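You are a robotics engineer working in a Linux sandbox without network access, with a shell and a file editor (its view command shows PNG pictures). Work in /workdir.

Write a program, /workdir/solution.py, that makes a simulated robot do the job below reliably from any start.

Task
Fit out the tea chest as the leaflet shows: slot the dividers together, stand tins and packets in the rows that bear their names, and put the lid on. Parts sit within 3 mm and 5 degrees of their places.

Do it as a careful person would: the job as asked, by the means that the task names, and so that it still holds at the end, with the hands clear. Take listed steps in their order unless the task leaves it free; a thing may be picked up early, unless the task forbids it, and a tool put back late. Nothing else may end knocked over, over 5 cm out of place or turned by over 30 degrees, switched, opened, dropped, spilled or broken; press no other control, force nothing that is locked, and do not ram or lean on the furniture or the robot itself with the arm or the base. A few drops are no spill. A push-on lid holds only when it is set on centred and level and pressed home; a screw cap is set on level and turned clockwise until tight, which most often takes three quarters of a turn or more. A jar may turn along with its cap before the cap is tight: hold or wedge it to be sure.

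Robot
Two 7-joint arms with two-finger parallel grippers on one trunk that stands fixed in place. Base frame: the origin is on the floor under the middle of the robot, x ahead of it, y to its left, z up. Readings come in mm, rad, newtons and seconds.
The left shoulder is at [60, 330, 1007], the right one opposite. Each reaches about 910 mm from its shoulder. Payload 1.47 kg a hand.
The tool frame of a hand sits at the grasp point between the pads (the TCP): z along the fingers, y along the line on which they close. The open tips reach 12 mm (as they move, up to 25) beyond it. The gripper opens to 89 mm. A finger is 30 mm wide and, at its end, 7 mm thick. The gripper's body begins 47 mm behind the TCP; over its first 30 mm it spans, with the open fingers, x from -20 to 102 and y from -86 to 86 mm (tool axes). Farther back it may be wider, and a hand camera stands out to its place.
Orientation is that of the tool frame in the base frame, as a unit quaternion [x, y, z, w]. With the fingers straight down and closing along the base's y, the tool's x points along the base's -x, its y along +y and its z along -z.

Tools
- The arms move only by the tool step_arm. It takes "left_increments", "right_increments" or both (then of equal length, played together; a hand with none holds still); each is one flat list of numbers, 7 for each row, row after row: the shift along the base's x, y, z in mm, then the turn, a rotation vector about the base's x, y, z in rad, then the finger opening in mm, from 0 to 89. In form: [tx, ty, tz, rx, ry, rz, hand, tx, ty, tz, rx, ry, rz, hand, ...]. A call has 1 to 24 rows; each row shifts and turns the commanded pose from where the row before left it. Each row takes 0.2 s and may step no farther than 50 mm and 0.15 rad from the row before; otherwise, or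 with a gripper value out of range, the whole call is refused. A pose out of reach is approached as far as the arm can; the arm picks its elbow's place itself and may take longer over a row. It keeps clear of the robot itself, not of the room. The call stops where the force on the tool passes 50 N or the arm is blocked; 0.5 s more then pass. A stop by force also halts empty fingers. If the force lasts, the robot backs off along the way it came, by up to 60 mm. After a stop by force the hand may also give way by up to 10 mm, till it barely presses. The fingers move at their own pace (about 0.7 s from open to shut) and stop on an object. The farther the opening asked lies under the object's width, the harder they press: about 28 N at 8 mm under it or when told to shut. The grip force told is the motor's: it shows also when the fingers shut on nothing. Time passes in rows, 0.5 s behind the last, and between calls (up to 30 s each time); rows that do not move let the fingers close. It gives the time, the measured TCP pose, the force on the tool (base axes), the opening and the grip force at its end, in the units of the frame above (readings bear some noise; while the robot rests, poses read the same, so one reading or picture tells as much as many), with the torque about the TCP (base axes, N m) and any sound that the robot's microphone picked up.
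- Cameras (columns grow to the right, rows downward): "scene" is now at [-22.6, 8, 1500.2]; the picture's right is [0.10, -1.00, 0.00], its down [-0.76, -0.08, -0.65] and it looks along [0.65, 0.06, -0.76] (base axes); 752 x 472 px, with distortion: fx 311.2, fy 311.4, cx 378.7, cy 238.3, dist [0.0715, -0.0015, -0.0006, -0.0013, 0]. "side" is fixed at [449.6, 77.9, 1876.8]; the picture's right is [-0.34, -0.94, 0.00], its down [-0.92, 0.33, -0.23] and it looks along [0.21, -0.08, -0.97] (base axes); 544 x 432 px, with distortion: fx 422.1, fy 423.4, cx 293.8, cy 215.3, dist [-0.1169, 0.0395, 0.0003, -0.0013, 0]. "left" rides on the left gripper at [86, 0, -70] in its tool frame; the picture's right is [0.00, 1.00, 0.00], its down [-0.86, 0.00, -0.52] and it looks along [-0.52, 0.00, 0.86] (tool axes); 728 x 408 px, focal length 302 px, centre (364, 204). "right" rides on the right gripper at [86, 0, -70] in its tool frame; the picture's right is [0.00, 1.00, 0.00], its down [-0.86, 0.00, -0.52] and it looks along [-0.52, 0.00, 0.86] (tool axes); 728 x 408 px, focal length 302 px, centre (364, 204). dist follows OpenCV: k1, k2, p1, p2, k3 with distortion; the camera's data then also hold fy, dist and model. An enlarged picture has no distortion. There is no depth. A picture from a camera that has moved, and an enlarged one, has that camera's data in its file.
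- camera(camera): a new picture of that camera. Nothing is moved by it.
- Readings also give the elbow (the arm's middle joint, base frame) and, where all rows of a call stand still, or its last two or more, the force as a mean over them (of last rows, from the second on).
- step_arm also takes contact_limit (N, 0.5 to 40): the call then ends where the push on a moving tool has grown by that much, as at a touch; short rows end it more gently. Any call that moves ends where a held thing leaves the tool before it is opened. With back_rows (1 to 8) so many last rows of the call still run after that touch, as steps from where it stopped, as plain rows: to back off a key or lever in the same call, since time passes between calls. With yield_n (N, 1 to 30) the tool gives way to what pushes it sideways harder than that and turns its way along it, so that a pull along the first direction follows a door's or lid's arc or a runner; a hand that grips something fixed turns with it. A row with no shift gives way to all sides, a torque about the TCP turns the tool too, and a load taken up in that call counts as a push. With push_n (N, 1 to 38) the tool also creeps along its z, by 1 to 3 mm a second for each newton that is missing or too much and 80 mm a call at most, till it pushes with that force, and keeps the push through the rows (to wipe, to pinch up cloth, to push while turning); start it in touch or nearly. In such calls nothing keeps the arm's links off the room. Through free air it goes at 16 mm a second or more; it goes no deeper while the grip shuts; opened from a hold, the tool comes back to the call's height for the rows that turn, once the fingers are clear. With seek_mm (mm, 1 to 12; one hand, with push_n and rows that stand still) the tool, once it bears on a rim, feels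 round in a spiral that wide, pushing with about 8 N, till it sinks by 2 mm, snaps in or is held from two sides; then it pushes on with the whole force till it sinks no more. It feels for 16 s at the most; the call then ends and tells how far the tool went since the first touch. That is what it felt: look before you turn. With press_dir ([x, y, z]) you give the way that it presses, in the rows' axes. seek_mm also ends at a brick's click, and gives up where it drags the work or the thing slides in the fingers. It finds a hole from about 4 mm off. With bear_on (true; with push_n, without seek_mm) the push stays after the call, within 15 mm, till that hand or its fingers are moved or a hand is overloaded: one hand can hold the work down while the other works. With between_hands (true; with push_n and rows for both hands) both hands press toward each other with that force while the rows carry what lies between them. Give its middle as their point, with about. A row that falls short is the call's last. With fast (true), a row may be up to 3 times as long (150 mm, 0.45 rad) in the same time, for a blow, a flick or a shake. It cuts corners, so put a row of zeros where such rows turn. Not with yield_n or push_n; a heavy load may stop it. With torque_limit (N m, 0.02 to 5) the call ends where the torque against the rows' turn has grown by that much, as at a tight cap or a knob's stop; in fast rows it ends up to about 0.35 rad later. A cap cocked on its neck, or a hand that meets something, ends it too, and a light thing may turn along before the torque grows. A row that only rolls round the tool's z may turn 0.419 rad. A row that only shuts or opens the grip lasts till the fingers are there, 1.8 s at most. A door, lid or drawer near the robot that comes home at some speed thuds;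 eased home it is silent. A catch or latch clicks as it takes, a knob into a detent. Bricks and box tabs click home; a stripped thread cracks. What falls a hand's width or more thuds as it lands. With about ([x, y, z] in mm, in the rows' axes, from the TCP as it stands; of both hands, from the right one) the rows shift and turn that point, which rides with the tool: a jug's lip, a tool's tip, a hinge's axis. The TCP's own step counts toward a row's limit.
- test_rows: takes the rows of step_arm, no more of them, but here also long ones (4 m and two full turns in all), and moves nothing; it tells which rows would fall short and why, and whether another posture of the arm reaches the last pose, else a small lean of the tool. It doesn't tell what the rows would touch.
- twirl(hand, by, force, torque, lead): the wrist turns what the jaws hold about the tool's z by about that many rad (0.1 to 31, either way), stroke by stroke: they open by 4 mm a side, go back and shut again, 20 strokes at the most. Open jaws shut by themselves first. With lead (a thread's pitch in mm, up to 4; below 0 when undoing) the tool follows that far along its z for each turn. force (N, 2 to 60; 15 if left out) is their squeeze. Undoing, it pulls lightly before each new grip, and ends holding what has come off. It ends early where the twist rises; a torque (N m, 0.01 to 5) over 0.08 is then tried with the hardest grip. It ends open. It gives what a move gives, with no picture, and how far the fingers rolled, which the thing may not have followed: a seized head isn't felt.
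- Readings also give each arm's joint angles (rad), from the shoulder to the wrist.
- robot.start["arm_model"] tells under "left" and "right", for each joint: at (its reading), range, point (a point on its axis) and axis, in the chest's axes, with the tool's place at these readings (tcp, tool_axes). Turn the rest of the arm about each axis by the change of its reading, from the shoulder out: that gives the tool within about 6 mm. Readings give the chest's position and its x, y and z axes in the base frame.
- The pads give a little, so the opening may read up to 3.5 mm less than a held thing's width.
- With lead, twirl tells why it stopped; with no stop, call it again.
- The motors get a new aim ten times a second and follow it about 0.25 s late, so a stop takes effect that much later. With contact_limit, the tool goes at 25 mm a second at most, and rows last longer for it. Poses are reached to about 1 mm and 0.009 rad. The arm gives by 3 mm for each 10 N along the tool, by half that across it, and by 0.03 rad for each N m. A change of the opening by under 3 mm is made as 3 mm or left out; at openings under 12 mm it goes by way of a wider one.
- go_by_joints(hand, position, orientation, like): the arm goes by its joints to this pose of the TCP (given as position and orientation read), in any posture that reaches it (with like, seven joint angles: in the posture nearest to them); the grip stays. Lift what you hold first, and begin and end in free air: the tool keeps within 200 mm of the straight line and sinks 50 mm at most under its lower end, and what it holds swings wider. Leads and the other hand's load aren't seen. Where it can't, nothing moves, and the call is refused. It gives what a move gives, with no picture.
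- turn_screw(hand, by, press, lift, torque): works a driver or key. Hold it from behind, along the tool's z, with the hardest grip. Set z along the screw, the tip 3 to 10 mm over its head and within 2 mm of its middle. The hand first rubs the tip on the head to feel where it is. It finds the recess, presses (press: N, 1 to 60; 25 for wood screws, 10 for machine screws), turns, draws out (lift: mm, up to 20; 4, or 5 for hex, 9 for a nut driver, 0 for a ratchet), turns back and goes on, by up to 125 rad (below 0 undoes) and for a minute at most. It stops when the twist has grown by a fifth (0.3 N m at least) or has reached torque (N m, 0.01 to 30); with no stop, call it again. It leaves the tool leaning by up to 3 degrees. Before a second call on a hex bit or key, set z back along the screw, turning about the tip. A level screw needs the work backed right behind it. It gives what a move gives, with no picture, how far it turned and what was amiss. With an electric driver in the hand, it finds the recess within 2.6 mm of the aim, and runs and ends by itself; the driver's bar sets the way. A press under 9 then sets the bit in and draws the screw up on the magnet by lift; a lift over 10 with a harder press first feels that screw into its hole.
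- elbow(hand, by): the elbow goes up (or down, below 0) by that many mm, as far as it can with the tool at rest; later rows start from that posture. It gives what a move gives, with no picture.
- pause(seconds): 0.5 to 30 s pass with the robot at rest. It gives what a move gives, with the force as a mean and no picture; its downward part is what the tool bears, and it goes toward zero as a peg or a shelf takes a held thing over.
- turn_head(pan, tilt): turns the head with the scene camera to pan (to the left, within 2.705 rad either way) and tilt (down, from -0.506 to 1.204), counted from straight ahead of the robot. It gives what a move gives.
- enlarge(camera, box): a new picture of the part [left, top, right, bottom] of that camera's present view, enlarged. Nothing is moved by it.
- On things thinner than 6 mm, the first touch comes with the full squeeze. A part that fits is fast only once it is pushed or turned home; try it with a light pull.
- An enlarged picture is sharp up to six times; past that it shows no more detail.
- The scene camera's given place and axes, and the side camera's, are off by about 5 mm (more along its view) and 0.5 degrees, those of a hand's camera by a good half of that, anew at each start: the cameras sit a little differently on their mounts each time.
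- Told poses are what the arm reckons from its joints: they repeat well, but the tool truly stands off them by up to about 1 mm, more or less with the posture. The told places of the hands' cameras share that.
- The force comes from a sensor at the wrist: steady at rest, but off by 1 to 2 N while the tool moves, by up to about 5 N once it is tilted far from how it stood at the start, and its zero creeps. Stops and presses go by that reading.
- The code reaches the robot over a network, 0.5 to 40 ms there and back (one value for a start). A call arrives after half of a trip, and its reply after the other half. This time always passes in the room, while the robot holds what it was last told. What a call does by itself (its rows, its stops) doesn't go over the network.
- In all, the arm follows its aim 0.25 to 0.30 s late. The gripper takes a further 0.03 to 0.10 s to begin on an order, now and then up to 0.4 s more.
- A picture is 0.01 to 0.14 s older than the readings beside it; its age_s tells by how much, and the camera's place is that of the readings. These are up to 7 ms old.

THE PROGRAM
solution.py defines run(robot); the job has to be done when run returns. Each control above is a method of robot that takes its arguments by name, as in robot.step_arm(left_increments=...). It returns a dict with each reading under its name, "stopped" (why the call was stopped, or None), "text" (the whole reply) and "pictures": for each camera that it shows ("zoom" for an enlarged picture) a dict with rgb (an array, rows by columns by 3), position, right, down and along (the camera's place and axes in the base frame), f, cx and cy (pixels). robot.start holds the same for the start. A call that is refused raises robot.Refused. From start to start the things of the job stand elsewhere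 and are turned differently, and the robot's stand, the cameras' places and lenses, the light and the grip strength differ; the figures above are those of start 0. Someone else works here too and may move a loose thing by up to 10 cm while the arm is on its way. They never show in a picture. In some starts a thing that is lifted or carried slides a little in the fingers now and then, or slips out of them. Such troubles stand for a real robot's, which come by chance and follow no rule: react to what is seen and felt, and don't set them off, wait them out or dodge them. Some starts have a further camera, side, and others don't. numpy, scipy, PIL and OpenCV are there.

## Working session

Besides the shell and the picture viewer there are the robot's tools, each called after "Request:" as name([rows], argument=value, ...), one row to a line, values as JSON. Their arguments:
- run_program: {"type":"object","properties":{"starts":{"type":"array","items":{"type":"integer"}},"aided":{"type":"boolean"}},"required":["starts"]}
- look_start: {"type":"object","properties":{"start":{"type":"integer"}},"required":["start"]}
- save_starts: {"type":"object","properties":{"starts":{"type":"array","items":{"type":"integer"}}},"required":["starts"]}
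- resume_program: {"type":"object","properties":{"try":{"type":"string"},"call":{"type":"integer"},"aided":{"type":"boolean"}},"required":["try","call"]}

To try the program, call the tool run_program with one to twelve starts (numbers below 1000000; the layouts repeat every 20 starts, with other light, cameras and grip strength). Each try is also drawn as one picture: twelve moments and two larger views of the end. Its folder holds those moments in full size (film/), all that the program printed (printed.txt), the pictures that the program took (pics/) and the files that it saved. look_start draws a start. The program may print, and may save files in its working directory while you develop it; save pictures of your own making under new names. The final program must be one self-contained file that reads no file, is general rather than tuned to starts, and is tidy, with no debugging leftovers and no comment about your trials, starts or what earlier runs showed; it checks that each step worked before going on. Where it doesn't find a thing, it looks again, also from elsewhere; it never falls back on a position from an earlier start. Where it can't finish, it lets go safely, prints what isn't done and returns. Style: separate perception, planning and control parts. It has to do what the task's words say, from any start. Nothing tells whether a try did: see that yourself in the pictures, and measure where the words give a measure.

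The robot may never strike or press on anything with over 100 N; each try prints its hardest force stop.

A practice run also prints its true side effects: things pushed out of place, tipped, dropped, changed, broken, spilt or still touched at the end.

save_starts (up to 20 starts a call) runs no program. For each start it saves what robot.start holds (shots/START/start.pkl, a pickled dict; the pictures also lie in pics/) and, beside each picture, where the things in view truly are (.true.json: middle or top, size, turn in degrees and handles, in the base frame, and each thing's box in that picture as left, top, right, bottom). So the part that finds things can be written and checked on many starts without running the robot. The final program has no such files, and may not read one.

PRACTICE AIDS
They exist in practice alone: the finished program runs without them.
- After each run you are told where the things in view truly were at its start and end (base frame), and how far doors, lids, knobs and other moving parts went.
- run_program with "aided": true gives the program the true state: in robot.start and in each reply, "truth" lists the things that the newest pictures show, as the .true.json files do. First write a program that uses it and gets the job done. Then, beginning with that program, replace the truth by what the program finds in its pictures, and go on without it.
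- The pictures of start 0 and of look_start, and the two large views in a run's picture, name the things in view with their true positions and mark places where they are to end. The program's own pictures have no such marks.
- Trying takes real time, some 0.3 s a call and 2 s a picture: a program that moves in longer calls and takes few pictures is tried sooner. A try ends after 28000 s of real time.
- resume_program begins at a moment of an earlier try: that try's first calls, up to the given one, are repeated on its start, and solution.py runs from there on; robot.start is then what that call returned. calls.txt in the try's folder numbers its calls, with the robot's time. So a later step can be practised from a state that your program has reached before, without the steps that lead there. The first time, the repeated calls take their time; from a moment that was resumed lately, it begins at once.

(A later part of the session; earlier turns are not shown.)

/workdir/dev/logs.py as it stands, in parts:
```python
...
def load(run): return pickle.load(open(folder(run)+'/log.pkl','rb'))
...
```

```bash
cd /workdir; ./ev 029_start144 3 | tail -60; echo; ./ev 029_start145 2 | head -60
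```

```text
[447] PLAN cocoa tin [739 -68 754] yaw 8 up [0 0] right cost 21 w 47 op 64 toolz [37 16 -91] -> place [698 156 762] yaw -0 up [-0 0]
[454] DROPPED cocoa tin row 5 of 13 [718 20 836]
[471] FOUND cocoa tin [690 24 769 ] yaw 168 up [7 51] Z -0.60 | [-1 -0 1 ] yaw 161 tilt 124
[471] PLAN cocoa tin [690 24 769 ] yaw 168 up [7 51] Z -0.60 right cost 216 w 47 op 64 toolz [10 -3 -99] -> rescue [600 -160 752 ] yaw -30 up [-30 -60] Z 0.00
[473] PLAN cocoa tin [693 23 773] yaw 168 up [8 53 ] Z -0.58 right cost 217 w 47 op 64 toolz [11 -1 -99] -> rescue [600 -160 752 ] yaw -30 up [-30 -60] Z 0.00
[480] DROPPED cocoa tin row 8 of 28 [663 -30 834 ]
[497] FOUND cocoa tin [649 -87 752] yaw 178 up [1 88] Z -0.01 | [-1 -2 -0] yaw 178 tilt 90
[497] PLAN cocoa tin [687 -388 754] yaw -0 up [0 0] right cost 21 w 47 op 64 toolz [39 10 -91] -> place [698 156 762 ] yaw -0 up [-0 0]
[504] DROPPED cocoa tin row 9 of 28 [684 -215 846 ]
[521] FOUND cocoa tin [685 -221 804] yaw -154 up [0 0 ] | [-1 -0 -0] yaw -75 tilt 0
[521] PLAN cocoa tin [685 -221 804] yaw -154 up [0 0 ] right cost 19 w 47 op 64 toolz [-16 -13 -97] -> place [632 156 762] yaw -0 up [-0 0]
[523] PLAN cocoa tin [685 -223 805] yaw 15 up [0 -0] right cost 10 w 47 op 64 toolz [25 7 -96] -> place [632 156 762] yaw -0 up [-0 0]
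[530] DROPPED cocoa tin row 10 of 20 [651 14 845]
[547] FOUND cocoa tin [664 -57 752] yaw -7 up [-7 -82] Z -0.02 | [-1 0 -0] yaw 172 tilt 90
[547] FOUND cocoa tin [632 -108 752] yaw 177 up [2 87] Z -0.01 | [-1 -1 -0] yaw 178 tilt 90
[547] PLAN cocoa tin [664 -57 752] yaw -7 up [-7 -82] Z -0.02 right cost 158 w 47 op 64 toolz [17 -0 -98] -> rescue [686 -311 752 ] yaw -90 up [-90 0] Z 0.00
[561] FILLED cocoa tin misfit 155.24
[561] PLAN cocoa tin [688 -309 754] yaw -89 up [-87 -0] Z -0.05 right cost 25 w 47 op 58 toolz [74 0 -67] -> rescue [601 -236 754] yaw 20 up [0 0]
[569] REFUSED go_by_joints it found no way there; nothing moved
[578] FILLED cocoa tin misfit 131.55
[592] PLAN cocoa tin [632 -108 752] yaw 177 up [2 87] Z -0.01 right cost 27 w 47 op 64 toolz [11 -60 -79] -> rescue [600 -160 754] yaw 100 up [0 0]
[594] PLAN cocoa tin [631 -109 751] yaw 178 up [1 88] Z 0.00 right cost 20 w 47 op 64 toolz [-8 -58 -80] -> rescue [600 -160 754] yaw 100 up [0 0]
[608] FILLED cocoa tin misfit 105.74
[608] PLAN cocoa tin [601 -159 754] yaw 100 up [0 0] right cost 15 w 47 op 64 toolz [-4 25 -96] -> place [632 156 761] yaw 0 up [-0 0]
[610] TROUBLE the cocoa tin is not where it was
[627] FOUND cocoa tin [618 -221 754] yaw 0 up [0 0] | [-2 -0 -0] yaw 10 tilt 0
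[627] PLAN cocoa tin [618 -221 754] yaw 0 up [0 0] right cost 9 w 47 op 64 toolz [20 5 -97] -> place [632 156 762] yaw -0 up [-0 0]
[629] PLAN cocoa tin [618 -221 754] yaw 100 up [0 0] right cost 16 w 47 op 58 toolz [-4 25 -96] -> place [632 156 762] yaw -0 up [-0 0]
[696] TROUBLE the sugar packet slipped out of the fingers
[713] FOUND sugar packet [688 -235 753] yaw 2 up [0 0] | [-2 -0 -0] yaw -88 tilt 0
[713] PLAN sugar packet [771 -387 753] yaw -0 up [0 0] right cost 15 w 44 op 61 toolz [35 -0 -93] -> place [764 24 761] yaw -0 up [-0 0]
[729] FILLED sugar packet misfit 0.37
[766] PLAN lid [782 413 727] yaw -0 up [1 1] left cost 1 w 27 op 54 toolz [14 -2 -98] -> rescue [768 352 728] yaw 0 up [0 0]
[773] TROUBLE the left arm fell short
[795] FOUND lid [780 410 733] yaw 0 up [1 4] 
[795] PLAN lid [780 410 733] yaw 0 up [1 4] left cost 2 w 27 op 54 toolz [13 1 -99] -> rescue [768 352 728] yaw 0 up [0 0]
[797] PLAN lid [780 409 730] yaw 0 up [1 4] left cost 2 w 27 op 54 toolz [13 1 -99] -> rescue [768 352 728] yaw 0 up [0 0]
[799] PLAN lid [782 410 733] yaw 0 up [0 4] left cost 2 w 27 op 54 toolz [13 1 -99] -> rescue [768 352 728] yaw 0 up [0 0]
[805] TROUBLE the left arm fell short
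[835] FOUND lid [778 410 734] yaw 3 up [-0 4 ] 
[835] PLAN lid [778 410 734] yaw 3 up [-0 4 ] left cost 2 w 27 op 54 toolz [17 -5 -98] -> rescue [768 352 728] yaw 0 up [0 0]
[842] TROUBLE the left arm fell short
[878] FOUND lid [774 406 741] yaw 3 up [-0 8 ] 
[878] PLAN lid [774 406 741] yaw 3 up [-0 8 ] left cost 3 w 27 op 54 toolz [17 -12 -97] -> rescue [768 352 728] yaw 0 up [0 0]
[885] TROUBLE the left arm fell short
[886] TROUBLE the left arm fell short
[907] FOUND lid [769 410 734] yaw -177 up [-0 4 ] 
[907] PLAN lid [769 410 734] yaw -177 up [-0 4 ] left cost 2 w 27 op 54 toolz [14 2 -98] -> rescue [768 352 728] yaw -179 up [0 0]
[914] TROUBLE the left arm fell short
[950] FOUND lid [764 405 741] yaw 5 up [-0 8 ] 
[950] PLAN lid [764 405 741] yaw 5 up [-0 8 ] left cost 3 w 27 op 54 toolz [17 -11 -97] -> rescue [768 352 728] yaw 0 up [0 0]
[957] TROUBLE the left arm fell short
[958] TROUBLE the left arm fell short
[979] FOUND lid [760 405 741] yaw 4 up [-0 8 ] 
[979] PLAN lid [760 405 741] yaw 4 up [-0 8 ] left cost 4 w 27 op 54 toolz [14 -3 -98] -> rescue [768 352 728] yaw 0 up [0 0]
[986] TROUBLE the left arm fell short
[1008] FOUND lid [757 405 742] yaw 7 up [-0 8] 
[1008] PLAN lid [757 405 742] yaw 7 up [-0 8] left cost 4 w 27 op 54 toolz [17 -11 -97] -> rescue [768 352 728] yaw 0 up [0 0]
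[1015] TROUBLE the left arm fell short
[1016] TROUBLE the left arm fell short

[352] DROPPED cocoa tin row 5 of 16 [755 -143 829]
[369] FOUND cocoa tin [762 -187 753 ] yaw -0 up [0 0] | [0 1 1 ] yaw -82 tilt 0
[369] PLAN cocoa tin [762 -187 753 ] yaw -0 up [0 0] right cost 15 w 47 op 64 toolz [35 -0 -93] -> place [735 71 761] yaw -0 up [0 0]
[376] DROPPED cocoa tin row 11 of 14 [754 -147 829]
[393] FOUND cocoa tin [761 -189 753 ] yaw 0 up [0 0] | [1 1 1 ] yaw -75 tilt 0
[393] PLAN cocoa tin [761 -189 753 ] yaw 0 up [0 0] right cost 18 w 47 op 64 toolz [26 15 -95] -> place [735 71 761] yaw -0 up [0 0]
[400] DROPPED cocoa tin row 6 of 20 [633 -149 845 ]
[417] FOUND cocoa tin [619 -184 753 ] yaw 0 up [0 0] | [1 1 1 ] yaw -90 tilt 0
[417] PLAN cocoa tin [619 -184 753 ] yaw 0 up [0 0] right cost 16 w 47 op 64 toolz [35 0 -93] -> place [735 71 761] yaw -0 up [0 0]
[454] DROPPED cocoa tin row 10 of 25 [648 -194 841]
[483] FOUND cocoa tin [582 -216 751] yaw -91 up [-88 1] Z 0.01 | [3 0 0] yaw -90 tilt 90
[483] PLAN cocoa tin [582 -216 751] yaw -91 up [-88 1] Z 0.01 right cost 33 w 47 op 64 toolz [80 -11 -58] -> rescue [597 -237 753 ] yaw -10 up [0 0]
[490] TROUBLE the cocoa tin slipped out of the fingers
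[507] FOUND cocoa tin [527 -287 747] yaw -95 up [-74 6] Z -0.26 | [3 0 0] yaw -76 tilt 103
[507] PLAN cocoa tin [527 -287 747] yaw -95 up [-74 6] Z -0.26 right cost 154 w 47 op 64 toolz [8 -14 -98] -> rescue [682 -313 750] yaw -90 up [-90 0] Z 0.00
[509] PLAN cocoa tin [529 -288 755] yaw -95 up [-73 5] Z -0.27 right cost 155 w 47 op 64 toolz [9 -15 -98] -> rescue [682 -313 750] yaw -90 up [-90 0] Z 0.00
[522] FILLED cocoa tin misfit 128.36
[522] PLAN cocoa tin [681 -313 753] yaw -90 up [-87 0] Z -0.04 right cost 24 w 47 op 64 toolz [73 -1 -67] -> rescue [598 -161 753 ] yaw 140 up [0 0]
[524] PLAN cocoa tin [678 -313 750 ] yaw -90 up [-88 0] Z -0.01 right cost 23 w 47 op 64 toolz [71 -1 -69] -> rescue [598 -161 753 ] yaw 140 up [0 0]
[531] REFUSED go_by_joints it found no way there; nothing moved
[533] DROPPED cocoa tin row 6 of 20 [484 -337 925]
[562] SURVEYED missing ['cocoa tin']
[562] PLAN tea packet [682 -161 752 ] yaw -0 up [0 0] right cost 7 w 44 op 61 toolz [20 -0 -97] -> place [734 5 760] yaw -0 up [0 0]
[583] DROPPED tea packet row 5 of 20 [612 -244 850]
[600] FOUND tea packet [594 -284 752 ] yaw -1 up [0 0] | [1 0 1 ] yaw -91 tilt 0
[612] SURVEYED missing ['cocoa tin']
[612] PLAN tea packet [594 -284 752 ] yaw -1 up [0 0] right cost 0 w 44 op 61 toolz [10 -0 -99] -> place [668 5 760] yaw -0 up [0 0]
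[619] DROPPED tea packet row 5 of 18 [613 -212 834]
[636] FOUND tea packet [597 -249 752 ] yaw -4 up [0 0] | [1 0 1 ] yaw -94 tilt 0
[648] SURVEYED missing ['cocoa tin']
[648] PLAN tea packet [597 -249 752 ] yaw -4 up [0 0] right cost 1 w 44 op 61 toolz [10 -0 -99] -> place [668 5 760] yaw -0 up [0 0]
[721] TROUBLE no cocoa tin is at hand
[750] SURVEYED missing ['cocoa tin']
[750] TROUBLE no cocoa tin is at hand
[777] SURVEYED missing ['cocoa tin']
[777] TROUBLE no cocoa tin is at hand
[804] SURVEYED missing ['cocoa tin']
[804] TROUBLE no cocoa tin is at hand
[831] SURVEYED missing ['cocoa tin']
[831] TROUBLE no cocoa tin is at hand
[858] SURVEYED missing ['cocoa tin']
[858] TROUBLE no cocoa tin is at hand
[885] SURVEYED missing ['cocoa tin']
[885] TROUBLE no cocoa tin is at hand
[912] SURVEYED missing ['cocoa tin']
[912] TROUBLE no cocoa tin is at hand
[939] SURVEYED missing ['cocoa tin']
[939] TROUBLE no cocoa tin is at hand
[966] SURVEYED missing ['cocoa tin']
[966] TROUBLE no cocoa tin is at hand
```

View /workdir/runs/029_start144/film.png

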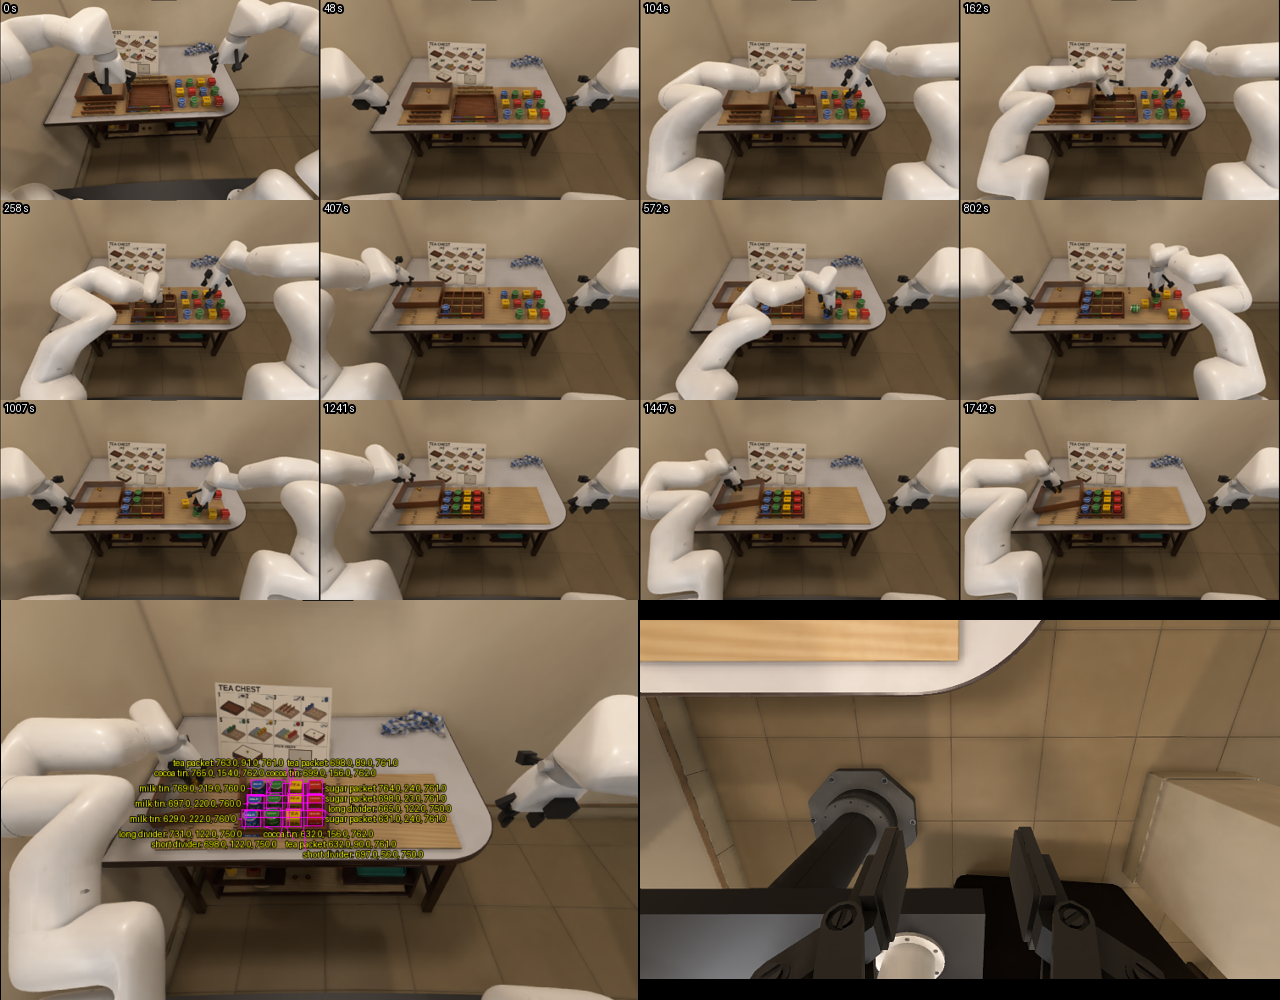

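```bash
cd /workdir; ./ev 029_start144 3 | head -24; cat nt; python3 - <<'E'
import pickle,numpy as np
np.set_printoptions(precision=1,suppress=True,linewidth=200)
log=pickle.load(open('/workdir/runs/029_start144/log.pkl','rb'))
last=None
for i,l in enumerate(log):
    if isinstance(l[2],dict) and 'truth' in l[2]:
        c=[np.array(t['centre']) for t in l[2]['truth'] if t['name']=='long divider']
        if len(c)==2:
            m=(c[0]+c[1])/2
            if last is None or np.linalg.norm(m-last)>3: print(i,l[0],l[2].get('time_s'),m); last=m
E
```

```text
[262] TROUBLE the milk tin slipped out of the fingers
[285] FOUND lid [782 413 727] yaw -0 up [1 1] 
[285] FOUND milk tin [696 83 760] yaw 0 up [0 0] | [-0 -1 -0] yaw -65 tilt 0
[285] PLAN milk tin [696 83 760] yaw 0 up [0 0] right cost 20 w 47 op 64 toolz [31 18 -93] -> place [632 222 760] yaw -0 up [-0 0]
[287] PLAN milk tin [697 82 760] yaw 25 up [0 0] right cost 22 w 47 op 64 toolz [31 26 -91] -> place [633 221 760] yaw -0 up [-0 0]
[294] DROPPED milk tin row 10 of 12 [628 221 832]
[311] FOUND milk tin [633 218 760] yaw 0 up [0 0] | [-0 -0 -0] yaw -83 tilt 0
[311] PLAN milk tin [633 218 760] yaw 0 up [0 0] left cost 20 w 47 op 64 toolz [10 0 -99] -> place [632 222 760] yaw -0 up [-0 0]
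[313] PLAN milk tin [634 218 761] yaw 6 up [-0 0] right cost 20 w 47 op 64 toolz [28 21 -93] -> place [633 222 761] yaw 0 up [-0 0]
[357] DROPPED milk tin row 7 of 28 [677 -194 846]
[374] FOUND milk tin [683 -195 794] yaw 174 up [-0 49] Z 0.65 | [-1 -0 -0] yaw -73 tilt 50
[374] PLAN milk tin [683 -195 794] yaw 174 up [-0 49] Z 0.65 right cost 3 w 47 op 64 toolz [-0 -38 -92] -> rescue [600 -160 752] yaw 80 up [0 0]
[376] PLAN milk tin [682 -195 794 ] yaw 8 up [-1 49] Z 0.65 right cost 3 w 47 op 64 toolz [1 -38 -92] -> rescue [600 -160 752] yaw -80 up [0 0]
[390] FILLED milk tin misfit 127.7
[390] PLAN milk tin [600 -159 752] yaw -80 up [0 0] left cost 24 w 47 op 64 toolz [1 -10 -99] -> place [698 222 760] yaw -0 up [-0 0]
[428] DROPPED cocoa tin row 10 of 19 [725 -17 830]
[445] FOUND cocoa tin [739 -68 754] yaw 0 up [0 0] | [-1 -0 -0] yaw -83 tilt 0
[445] PLAN cocoa tin [739 -68 754] yaw 0 up [0 0] right cost 21 w 47 op 64 toolz [39 10 -91] -> place [698 156 762] yaw -0 up [-0 0]
[447] PLAN cocoa tin [739 -68 754] yaw 8 up [0 0] right cost 21 w 47 op 64 toolz [37 16 -91] -> place [698 156 762] yaw -0 up [-0 0]
[454] DROPPED cocoa tin row 5 of 13 [718 20 836]
[471] FOUND cocoa tin [690 24 769 ] yaw 168 up [7 51] Z -0.60 | [-1 -0 1 ] yaw 161 tilt 124
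[471] PLAN cocoa tin [690 24 769 ] yaw 168 up [7 51] Z -0.60 right cost 216 w 47 op 64 toolz [10 -3 -99] -> rescue [600 -160 752 ] yaw -30 up [-30 -60] Z 0.00
[473] PLAN cocoa tin [693 23 773] yaw 168 up [8 53 ] Z -0.58 right cost 217 w 47 op 64 toolz [11 -1 -99] -> rescue [600 -160 752 ] yaw -30 up [-30 -60] Z 0.00
[480] DROPPED cocoa tin row 8 of 28 [663 -30 834 ]
#!/bin/bash
# nt run from to : notes between call numbers
awk -v a=$2 -v b=$3 '{n=$1; gsub(/[\[\]]/,"",n); if(n+0>=a && n+0<=b) print}' $(ls -d /workdir/runs/$1* | awk "{print length, \$0}" | sort -n | head -1 | cut -d" " -f2)/notes.txt | sed 's/load //; s/true-est//; s/  */ /g; s/\[ /[/g' | cut -c1-200
0 start 0.0 [839.  40. 742.]
35 step_arm 83.1 [838.5  39.5 747. ]
39 step_arm 91.0 [748.   40.5 768. ]
43 step_arm 93.4 [747.5  40.5 763.5]
48 step_arm 97.6 [747.5  40.  760.5]
54 step_arm 102.4 [747.5  39.5 757.5]
59 step_arm 106.8 [747.5  40.  753. ]
62 step_arm 109.7 [747.5  40.  748.5]
84 step_arm 131.8 [747.   39.5 752.5]
85 step_arm 134.3 [670.   41.  769.5]
91 step_arm 138.4 [668.5  41.  766. ]
93 step_arm 140.4 [669.   41.5 762.5]
102 step_arm 147.4 [669.   39.5 760. ]
105 step_arm 150.9 [669.  40. 757.]
108 step_arm 154.0 [669.   40.  752.5]
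262 step_arm 323.8 [698.  122.5 750. ]
```

```bash
cd /workdir; ./nt 029_start144 250 268 | grep -v "n9\|n3 "; python3 - <<'E'
import pickle,numpy as np
np.set_printoptions(precision=1,suppress=True,linewidth=200)
log=pickle.load(open('/workdir/runs/029_start144/log.pkl','rb'))
for i in range(258,265):
    l=log[i]; print(i,l[0],{k:(np.array(v).reshape(-1,7) if 'incr' in k else v) for k,v in l[1].items()}); print(l[2].get('text','')[:600] if isinstance(l[2],dict) else l[2])
    if isinstance(l[2],dict) and 'truth' in l[2]: print([(t['name'][:5],t['centre']) for t in l[2]['truth'] if t['name'][:4] in('milk','long')])
E
```

```text
[251] track chest n1 0.76 [670.7 40.2 728.9] yaw 0.2 up [-0. -0.] d [0.5 0.1 0.4] [0. -0. -0.1] 
[253] FILLED short divider misfit 0.4
[253] PLAN milk tin [600.9 -160. 752.5] yaw 0.0 up [0. 0.] left cost 21 w 47.0 op 64 toolz [10.5 0. -99.5] -> place [736.3 139.5 760.8] yaw 0.2 up [-0. -0.] cpu 51
[254] r t308 n1 [0. 0. 0.] -> [640.5 -249.5 918.1] F [0.5 0.2 0.1] op 88.8 
[256] l t314 n11 [-63.1 -265.6 1. ] -> [600.7 -160. 805.9] F [-0.4 0.1 0.9] op 63.6 
[257] track milk t n1 0.90 [599.7 -159.8 752.5] yaw -0.0 up [-0. 0.] d [-1.2 0.3 0. ] [-0. -0. -0.] | [-0.7 -0.2 -0.5] yaw -90.0 tilt 0
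[257] approach True
[258] l t315 n1 [-1.4 0.2 -0.1] -> [599.9 -159.8 805.7] F [-0.1 0.1 0.8] op 63.6 
[259] l t317 n5 [-0.6 0. -22.2] -> [598.8 -159.9 783.4] F [-0.1 0.1 0.9] op 63.6 
[260] l t317 n1 [0.5 0.1 0.1] -> [599.7 -159.4 784.3] F [-0.1 0.1 0.8] op 63.6 
[261] l t319 n1 [0. 0. 0.] -> [599.7 -159.9 784.9] F [-0.5 0.6 3.2] op 46.8 
[262] TROUBLE the milk tin slipped out of the fingers
[263] l t326 n5 [-34.7 9.7 72.1] -> [703.5 148.5 908.3] F [-0.1 0. 0.2] op 32.8 
[264] SURVEY
258 step_arm {'left_increments': array([[-1.4,  0.2, -0.1, -0. ,  0. ,  0. , 64. ]])}
time_s: 315.1
left_position: [599.9, -159.8, 805.7]
left_orientation: [0.999, -0.001, 0.05, -0.001]
left_wrist_force: [-0.1, 0.4, 0.0]
left_moment: [-0.05, -0.03, 0.0]
left_opening: 63.6
left_grasp_force: 0.1
left_joint angles: [0.838, 1.129, -0.192, 0.785, 0.113, 1.166, 0.717]
left_elbow: [260.2, 124.1, 1085.0]
right_position: [430.0, -420.0, 1000.5]
right_orientation: [0.996, -0.003, 0.088, 0.0]
right_wrist_force: [0.1, -0.3, 0.3]
right_moment: [0.04, 0.04, 0.02]
right_opening: 88.8
right_grasp_force: 0.1
right_joint angles: [-0.052, -0.464, -0.185, 2.428, -0.054, 0.998, -0.194]
right_elbow:
[('milk ', [769.0, -160.0, 752.0]), ('milk ', [684.0, -312.0, 752.0]), ('milk ', [599.0, -160.0, 752.0]), ('long ', [636.0, 40.0, 750.0]), ('long ', [702.0, 40.0, 750.0])]
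259 step_arm {'left_increments': array([[-0.1,  0. , -4.4, -0. , -0. ,  0. , 64. ],
       [-0.1,  0. , -4.4, -0. , -0. ,  0. , 64. ],
       [-0.1,  0. , -4.4, -0. , -0. ,  0. , 64. ],
       [-0.1,  0. , -4.4, -0. , -0. ,  0. , 64. ],
       [-0.1,  0. , -4.4, -0. , -0. ,  0. , 64. ]]), 'contact_limit': 7}
time_s: 316.6
left_position: [598.8, -159.9, 783.4]
left_orientation: [0.999, 0.004, 0.053, 0.002]
left_wrist_force: [-0.1, 0.4, 0.1]
left_moment: [-0.04, -0.01, 0.0]
left_opening: 63.6
left_grasp_force: 0.1
left_joint angles: [0.845, 1.133, -0.192, 0.848, 0.115, 1.091, 0.728]
left_elbow: [258.0, 121.9, 1085.0]
right_position: [430.0, -419.9, 1000.5]
right_orientation: [0.996, -0.003, 0.088, 0.0]
right_wrist_force: [-0.1, 0.0, 0.3]
right_moment: [0.0, 0.0, 0.01]
right_opening: 88.8
right_grasp_force: 0.0
right_joint angles: [-0.052, -0.464, -0.185, 2.428, -0.054, 0.998, -0.194]
right_elbow: [-
[('milk ', [769.0, -160.0, 752.0]), ('milk ', [684.0, -312.0, 752.0]), ('milk ', [599.0, -160.0, 752.0]), ('long ', [636.0, 40.0, 750.0]), ('long ', [702.0, 40.0, 750.0])]
260 step_arm {'left_increments': array([[ 0.5,  0.1,  0.1,  0. ,  0. , -0. , 64. ]])}
time_s: 317.4
left_position: [599.7, -159.4, 784.3]
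left_orientation: [0.999, -0.001, 0.053, 0.003]
left_wrist_force: [-0.1, 0.4, 0.0]
left_moment: [-0.05, -0.01, 0.0]
left_opening: 63.6
left_grasp_force: 0.2
left_joint angles: [0.841, 1.134, -0.19, 0.843, 0.115, 1.094, 0.717]
left_elbow: [258.9, 121.9, 1084.0]
right_position: [430.0, -420.0, 1000.5]
right_orientation: [0.996, -0.003, 0.088, 0.0]
right_wrist_force: [0.2, -0.1, 0.2]
right_moment: [0.02, 0.04, 0.01]
right_opening: 88.8
right_grasp_force: 0.0
right_joint angles: [-0.052, -0.464, -0.185, 2.428, -0.054, 0.998, -0.194]
right_elbow: 
[('milk ', [769.0, -160.0, 752.0]), ('milk ', [684.0, -312.0, 752.0]), ('milk ', [599.0, -160.0, 752.0]), ('long ', [636.0, 40.0, 750.0]), ('long ', [702.0, 40.0, 750.0])]
261 step_arm {'left_increments': array([[ 0.,  0.,  0.,  0.,  0.,  0., 33.]])}
time_s: 319.2
left_position: [599.7, -159.9, 784.9]
left_orientation: [0.999, -0.001, 0.053, -0.002]
left_wrist_force: [-0.6, 1.0, 3.2]
left_mean force: [-0.13, 0.41, 1.21]
left_moment: [-0.01, 0.07, 0.0]
left_opening: 46.8
left_grasp_force: 20.9
left_joint angles: [0.843, 1.147, -0.192, 0.819, 0.11, 1.112, 0.721]
left_elbow: [259.2, 122.0, 1080.9]
right_position: [429.9, -419.9, 1000.6]
right_orientation: [0.996, -0.003, 0.088, 0.001]
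right_wrist_force: [-0.2, 0.0, 0.1]
right_mean force: [0.08, -0.02, 0.15]
right_moment: [0.01, -0.03, 0.02]
right_opening: 88.8
right_grasp_force: 0.1
right_joi
[('milk ', [769.0, -160.0, 752.0]), ('milk ', [684.0, -312.0, 752.0]), ('milk ', [599.0, -159.0, 752.0]), ('long ', [636.0, 40.0, 750.0]), ('long ', [702.0, 40.0, 750.0])]
262 step_arm {'left_increments': array([[ 0. ,  0. , 24. ,  0. , -0. ,  0. , 33. ],
       [ 0. ,  0. , 24. ,  0. ,  0. ,  0. , 33. ],
       [ 0. ,  0. ,  0. ,  0. ,  0. ,  0. , 33. ],
       [ 9.8, 21.4,  0. ,  0. ,  0. ,  0. , 33. ],
       [ 9.8, 21.4,  0. ,  0. ,  0. ,  0. , 33. ],
       [ 9.8, 21.4,  0. ,  0. ,  0. ,  0. , 33. ],
       [ 9.8, 21.4,  0. ,  0. ,  0. ,  0. , 33. ],
       [ 9.8, 21.4,  0. ,  0. ,  0. ,  0. , 33. ],
       [ 9.8, 21.4,  0. ,  0. ,  0. ,  0. , 33. ],
       [ 9.8, 21.4,  0. ,  0. , -0. ,  0. , 33. ],
       [ 9.8, 21.4,  0. ,  0. , -0. ,  0. , 33. ],
       [ 9.8, 21.4,  0. ,  0. , -0. ,  0. , 33. ],
       [ 9.8, 21.4,  0. ,  0. , -0. ,  0. , 33. ],
       [ 9.8, 21.4,  0. ,  0. , -0. ,  0. , 33. ],
       [ 9.8, 21.4,  0. ,  0. , -0. ,  0. , 33. ],
       [ 9.8, 21.4,  0. ,  0. , -0. ,  0. , 33. ],
       [ 9.8, 21.4,  0. ,  0. , -0. ,  0. , 33. ],
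       [ 0. ,  0. ,  0. ,  0. ,  0. ,  0. , 33. ],
       [ 0. ,  0. , -1.7,  0. ,  0. ,  0. , 33. ]])}
time_s: 323.8
left_position: [738.0, 139.9, 836.4]
left_orientation: [0.999, -0.001, 0.052, 0.005]
left_wrist_force: [-0.4, 0.1, 0.2]
left_moment: [-0.06, -0.04, 0.0]
left_opening: 32.8
left_grasp_force: 0.1
left_joint angles: [0.41, 0.899, -0.22, 1.126, 0.178, 1.031, 0.195]
left_elbow: [304.0, 235.9, 1148.8]
right_position: [430.1, -420.0, 1000.5]
right_orientation: [0.996, 0.002, 0.088, 0.0]
right_wrist_force: [0.5, 0.0, 0.6]
right_moment: [0.0, 0.09, 0.01]
right_opening: 88.8
right_grasp_force: 0.0
right_joint angles: [-0.049, -0.463, -0.187, 2.428, -0.052, 1.0, -0.204]
right_elbow: [-25.3,
[('milk ', [769.0, -160.0, 752.0]), ('milk ', [684.0, -312.0, 752.0]), ('milk ', [714.0, 109.0, 788.0]), ('long ', [665.0, 123.0, 750.0]), ('long ', [731.0, 122.0, 750.0])]
263 step_arm {'left_increments': array([[  0. ,   0. ,   0. ,  -0. ,  -0. ,   0. ,  33. ],
       [  0. ,   0. ,   0. ,   0. ,   0. ,   0. ,  33. ],
       [-11.6,   3.2,  24. ,   0. ,   0. ,   0. ,  33. ],
       [-11.6,   3.2,  24. ,   0. ,   0. ,   0. ,  33. ],
       [-11.6,   3.2,  24. ,   0. ,   0. ,   0. ,  33. ]])}
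time_s: 325.6
left_position: [703.5, 148.5, 908.3]
left_orientation: [0.999, -0.001, 0.053, 0.004]
left_wrist_force: [-0.2, 0.4, 0.2]
left_moment: [-0.06, -0.03, 0.0]
left_opening: 32.8
left_grasp_force: 0.1
left_joint angles: [0.445, 0.674, -0.239, 1.304, 0.147, 1.077, 0.201]
left_elbow: [266.0, 245.1, 1204.1]
right_position: [430.1, -419.9, 1000.5]
right_orientation: [0.996, 0.002, 0.088, 0.0]
right_wrist_force: [0.3, 0.3, 0.1]
right_moment: [-0.04, 0.04, 0.0]
right_opening: 88.8
right_grasp_force: 0.0
right_joint angles: [-0.049, -0.463, -0.187, 2.428, -0.052, 1.0, -0.204]
right_elbow: [-25
[('milk ', [769.0, -160.0, 752.0]), ('milk ', [684.0, -312.0, 752.0]), ('milk ', [696.0, 82.0, 760.0]), ('long ', [665.0, 122.0, 750.0]), ('long ', [731.0, 122.0, 750.0])]
264 go_by_joints {'hand': 'left', 'position': [430.0, 420.0, 1000.0], 'orientation': [0.9961946980917454, 0.0, 0.08715574274765815, 0.0], 'like': [0.0, -0.4, 0.0, 2.3, 0.0, 0.9, 0.0]}
time_s: 328.4
left_position: [430.0, 420.0, 999.4]
left_orientation: [0.996, -0.001, 0.087, 0.002]
left_wrist_force: [0.1, 0.2, -0.1]
left_moment: [-0.02, 0.0, 0.0]
left_opening: 32.8
left_grasp_force: 0.1
left_joint angles: [-0.04, -0.463, -0.195, 2.428, -0.054, 0.998, -0.201]
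left_elbow: [-25.0, 336.9, 1292.0]
right_position: [430.1, -419.9, 1000.5]
right_orientation: [0.996, 0.002, 0.088, 0.0]
right_wrist_force: [0.3, -0.1, 0.2]
right_moment: [0.02, 0.05, 0.02]
right_opening: 88.8
right_grasp_force: 0.0
right_joint angles: [-0.049, -0.463, -0.187, 2.428, -0.052, 1.0, -0.204]
right_elbow: [-
[('milk ', [769.0, -160.0, 752.0]), ('milk ', [684.0, -312.0, 752.0]), ('milk ', [696.0, 82.0, 760.0]), ('long ', [665.0, 122.0, 750.0]), ('long ', [731.0, 122.0, 750.0])]
```

```bash
cd /workdir; ./nt 029_start144 764 776 | grep -v "n9\|n3 "; python3 - <<'E'
import pickle,numpy as np
np.set_printoptions(precision=1,suppress=True,linewidth=200)
log=pickle.load(open('/workdir/runs/029_start144/log.pkl','rb'))
for i in (773,):
    l=log[i]; print(i,l[0],{k:(np.array(v).reshape(-1,7) if 'incr' in k else v) for k,v in l[1].items()}); print(l[2].get('text','')[:1200] if isinstance(l[2],dict) else l[2])
E
```

```text
[766] SURVEYED missing [] cpu 329
[766] PLAN lid [782.3 413.6 727.4] yaw -0.3 up [1.6 1.6] left cost 1 w 27.0 op 54 toolz [14.5 -2.8 -98.9] -> rescue [768.7 352.8 728.5] yaw 0.3 up [0. 0.] cpu 329
[767] l t1218 n11 [349.7 -2.9 -157.4] -> [780.4 417.4 843.3] F [0.2 0.6 0. ] op 54.4 
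[768] track lid n1 0.68 [783.5 413. 727.6] yaw -0.2 up [1.7 1.4] d [1.2 -0.6 0.2] [0.2 0.1 0.1] 
[768] approach True
[769] l t1219 n1 [1.3 -2.4 -1.2] -> [781.2 415.2 841.9] F [0.2 0.4 0.3] op 54.4 
[770] l t1222 n7 [0.5 -0.2 -31.7] -> [781.9 414.7 809.4] F [0.1 0.6 0.1] op 54.4 
[771] l t1222 n1 [-0.2 0.3 0.8] -> [781.8 415.6 810.4] F [0. 0.7 0.3] op 54.4 
[772] l t1224 n1 [0. 0. 0.] -> [781.9 415.5 810.1] F [0.2 -0.3 0. ] op 27.6 
[773] l t1226 n11 [-17.3 -62.3 14.8] -> [767. 353.4 839. ] F [-4.9 -0.3 12. ] op 27.2 [772.5 353.2 756.6] yaw 0.1 up [-0.9 -0.2] 
[773] TROUBLE the left arm fell short
[774] l t1229 n10 [14.9 62.1 -14.9] -> [780.8 414.9 815.9] F [-1.6 -1.4 4.6] op 27.6 [781.3 412.4 733.4] yaw -0.3 up [2.5 1.4] 
[775] l t1230 n2 [0. 0. -4.5] -> [780.8 414.9 815.9] F [0.1 0.4 3.8] op 27.6 [781.6 412.4 733.4] yaw -0.2 up [2.3 1.4] 
[776] l t1231 n1 [0. 0. -2.] -> [780.8 414.9 815.9] F [-1.6 0. 6.1] op 27.6 [781.8 412.4 733.4] yaw -0.2 up [2.2 1.4] 
773 step_arm {'left_increments': array([[  0. ,   0. ,  22.7,   0. ,   0. ,  -0. ,  13. ],
       [  0. ,   0. ,  22.7,   0. ,   0. ,   0. ,  13. ],
       [  0. ,   0. ,  22.7,   0. ,   0. ,   0. ,  13. ],
       [  0. ,   0. ,   0. ,   0. ,   0. ,   0. ,  13. ],
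       [ -5.8, -20.8,   0. ,   0. ,  -0. ,   0. ,  13. ],
       [ -5.8, -20.8,   0. ,   0. ,  -0. ,   0. ,  13. ],
       [ -5.8, -20.8,   0. ,   0. ,  -0. ,   0. ,  13. ],
       [  0. ,   0. ,   0. ,   0. ,   0. ,   0. ,  13. ],
       [  0. ,   0. , -17.7,  -0. ,   0. ,  -0. ,  13. ],
       [  0. ,   0. , -17.7,   0. ,   0. ,   0. ,  13. ],
       [  0. ,   0. , -17.7,   0. ,   0. ,   0. ,  13. ]])}
time_s: 1226.4
left_position: [767.0, 353.4, 839.0]
left_orientation: [0.995, 0.001, 0.095, 0.002]
left_wrist_force: [-5.0, 0.7, 12.1]
left_moment: [0.0, 0.09, -0.01]
left_opening: 27.2
left_grasp_force: 21.3
left_joint angles: [0.054, 0.827, -0.134, 1.262, 0.141, 0.873, -0.106]
left_elbow: [311.3, 324.2, 1167.0]
right_position: [429.6, -420.2, 999.7]
right_orientation: [0.996, 0.0, 0.089, 0.0]
right_wrist_force: [0.4, 0.2, -0.1]
right_moment: [-0.04, 0.05, 0.02]
right_opening: 51.2
right_grasp_force: 0.1
right_joint angles: [-0.037, -0.464, -0.199, 2.431, -0.061, 0.997, -0.194]
right_elbow: [-25.9, -337.0, 1292.0]
left joints allow a turn about the tool's z of: [3.316, -3.491]
chest position: [-0.4, -0.1, 1006.9]
chest axes: [[1.0, 0.0, 0.0005], [0.0, 1.0, 0.0002], [-0.0005, -0.0002, 1.0]]
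head pan, tilt: [0.0, 0.798]
```

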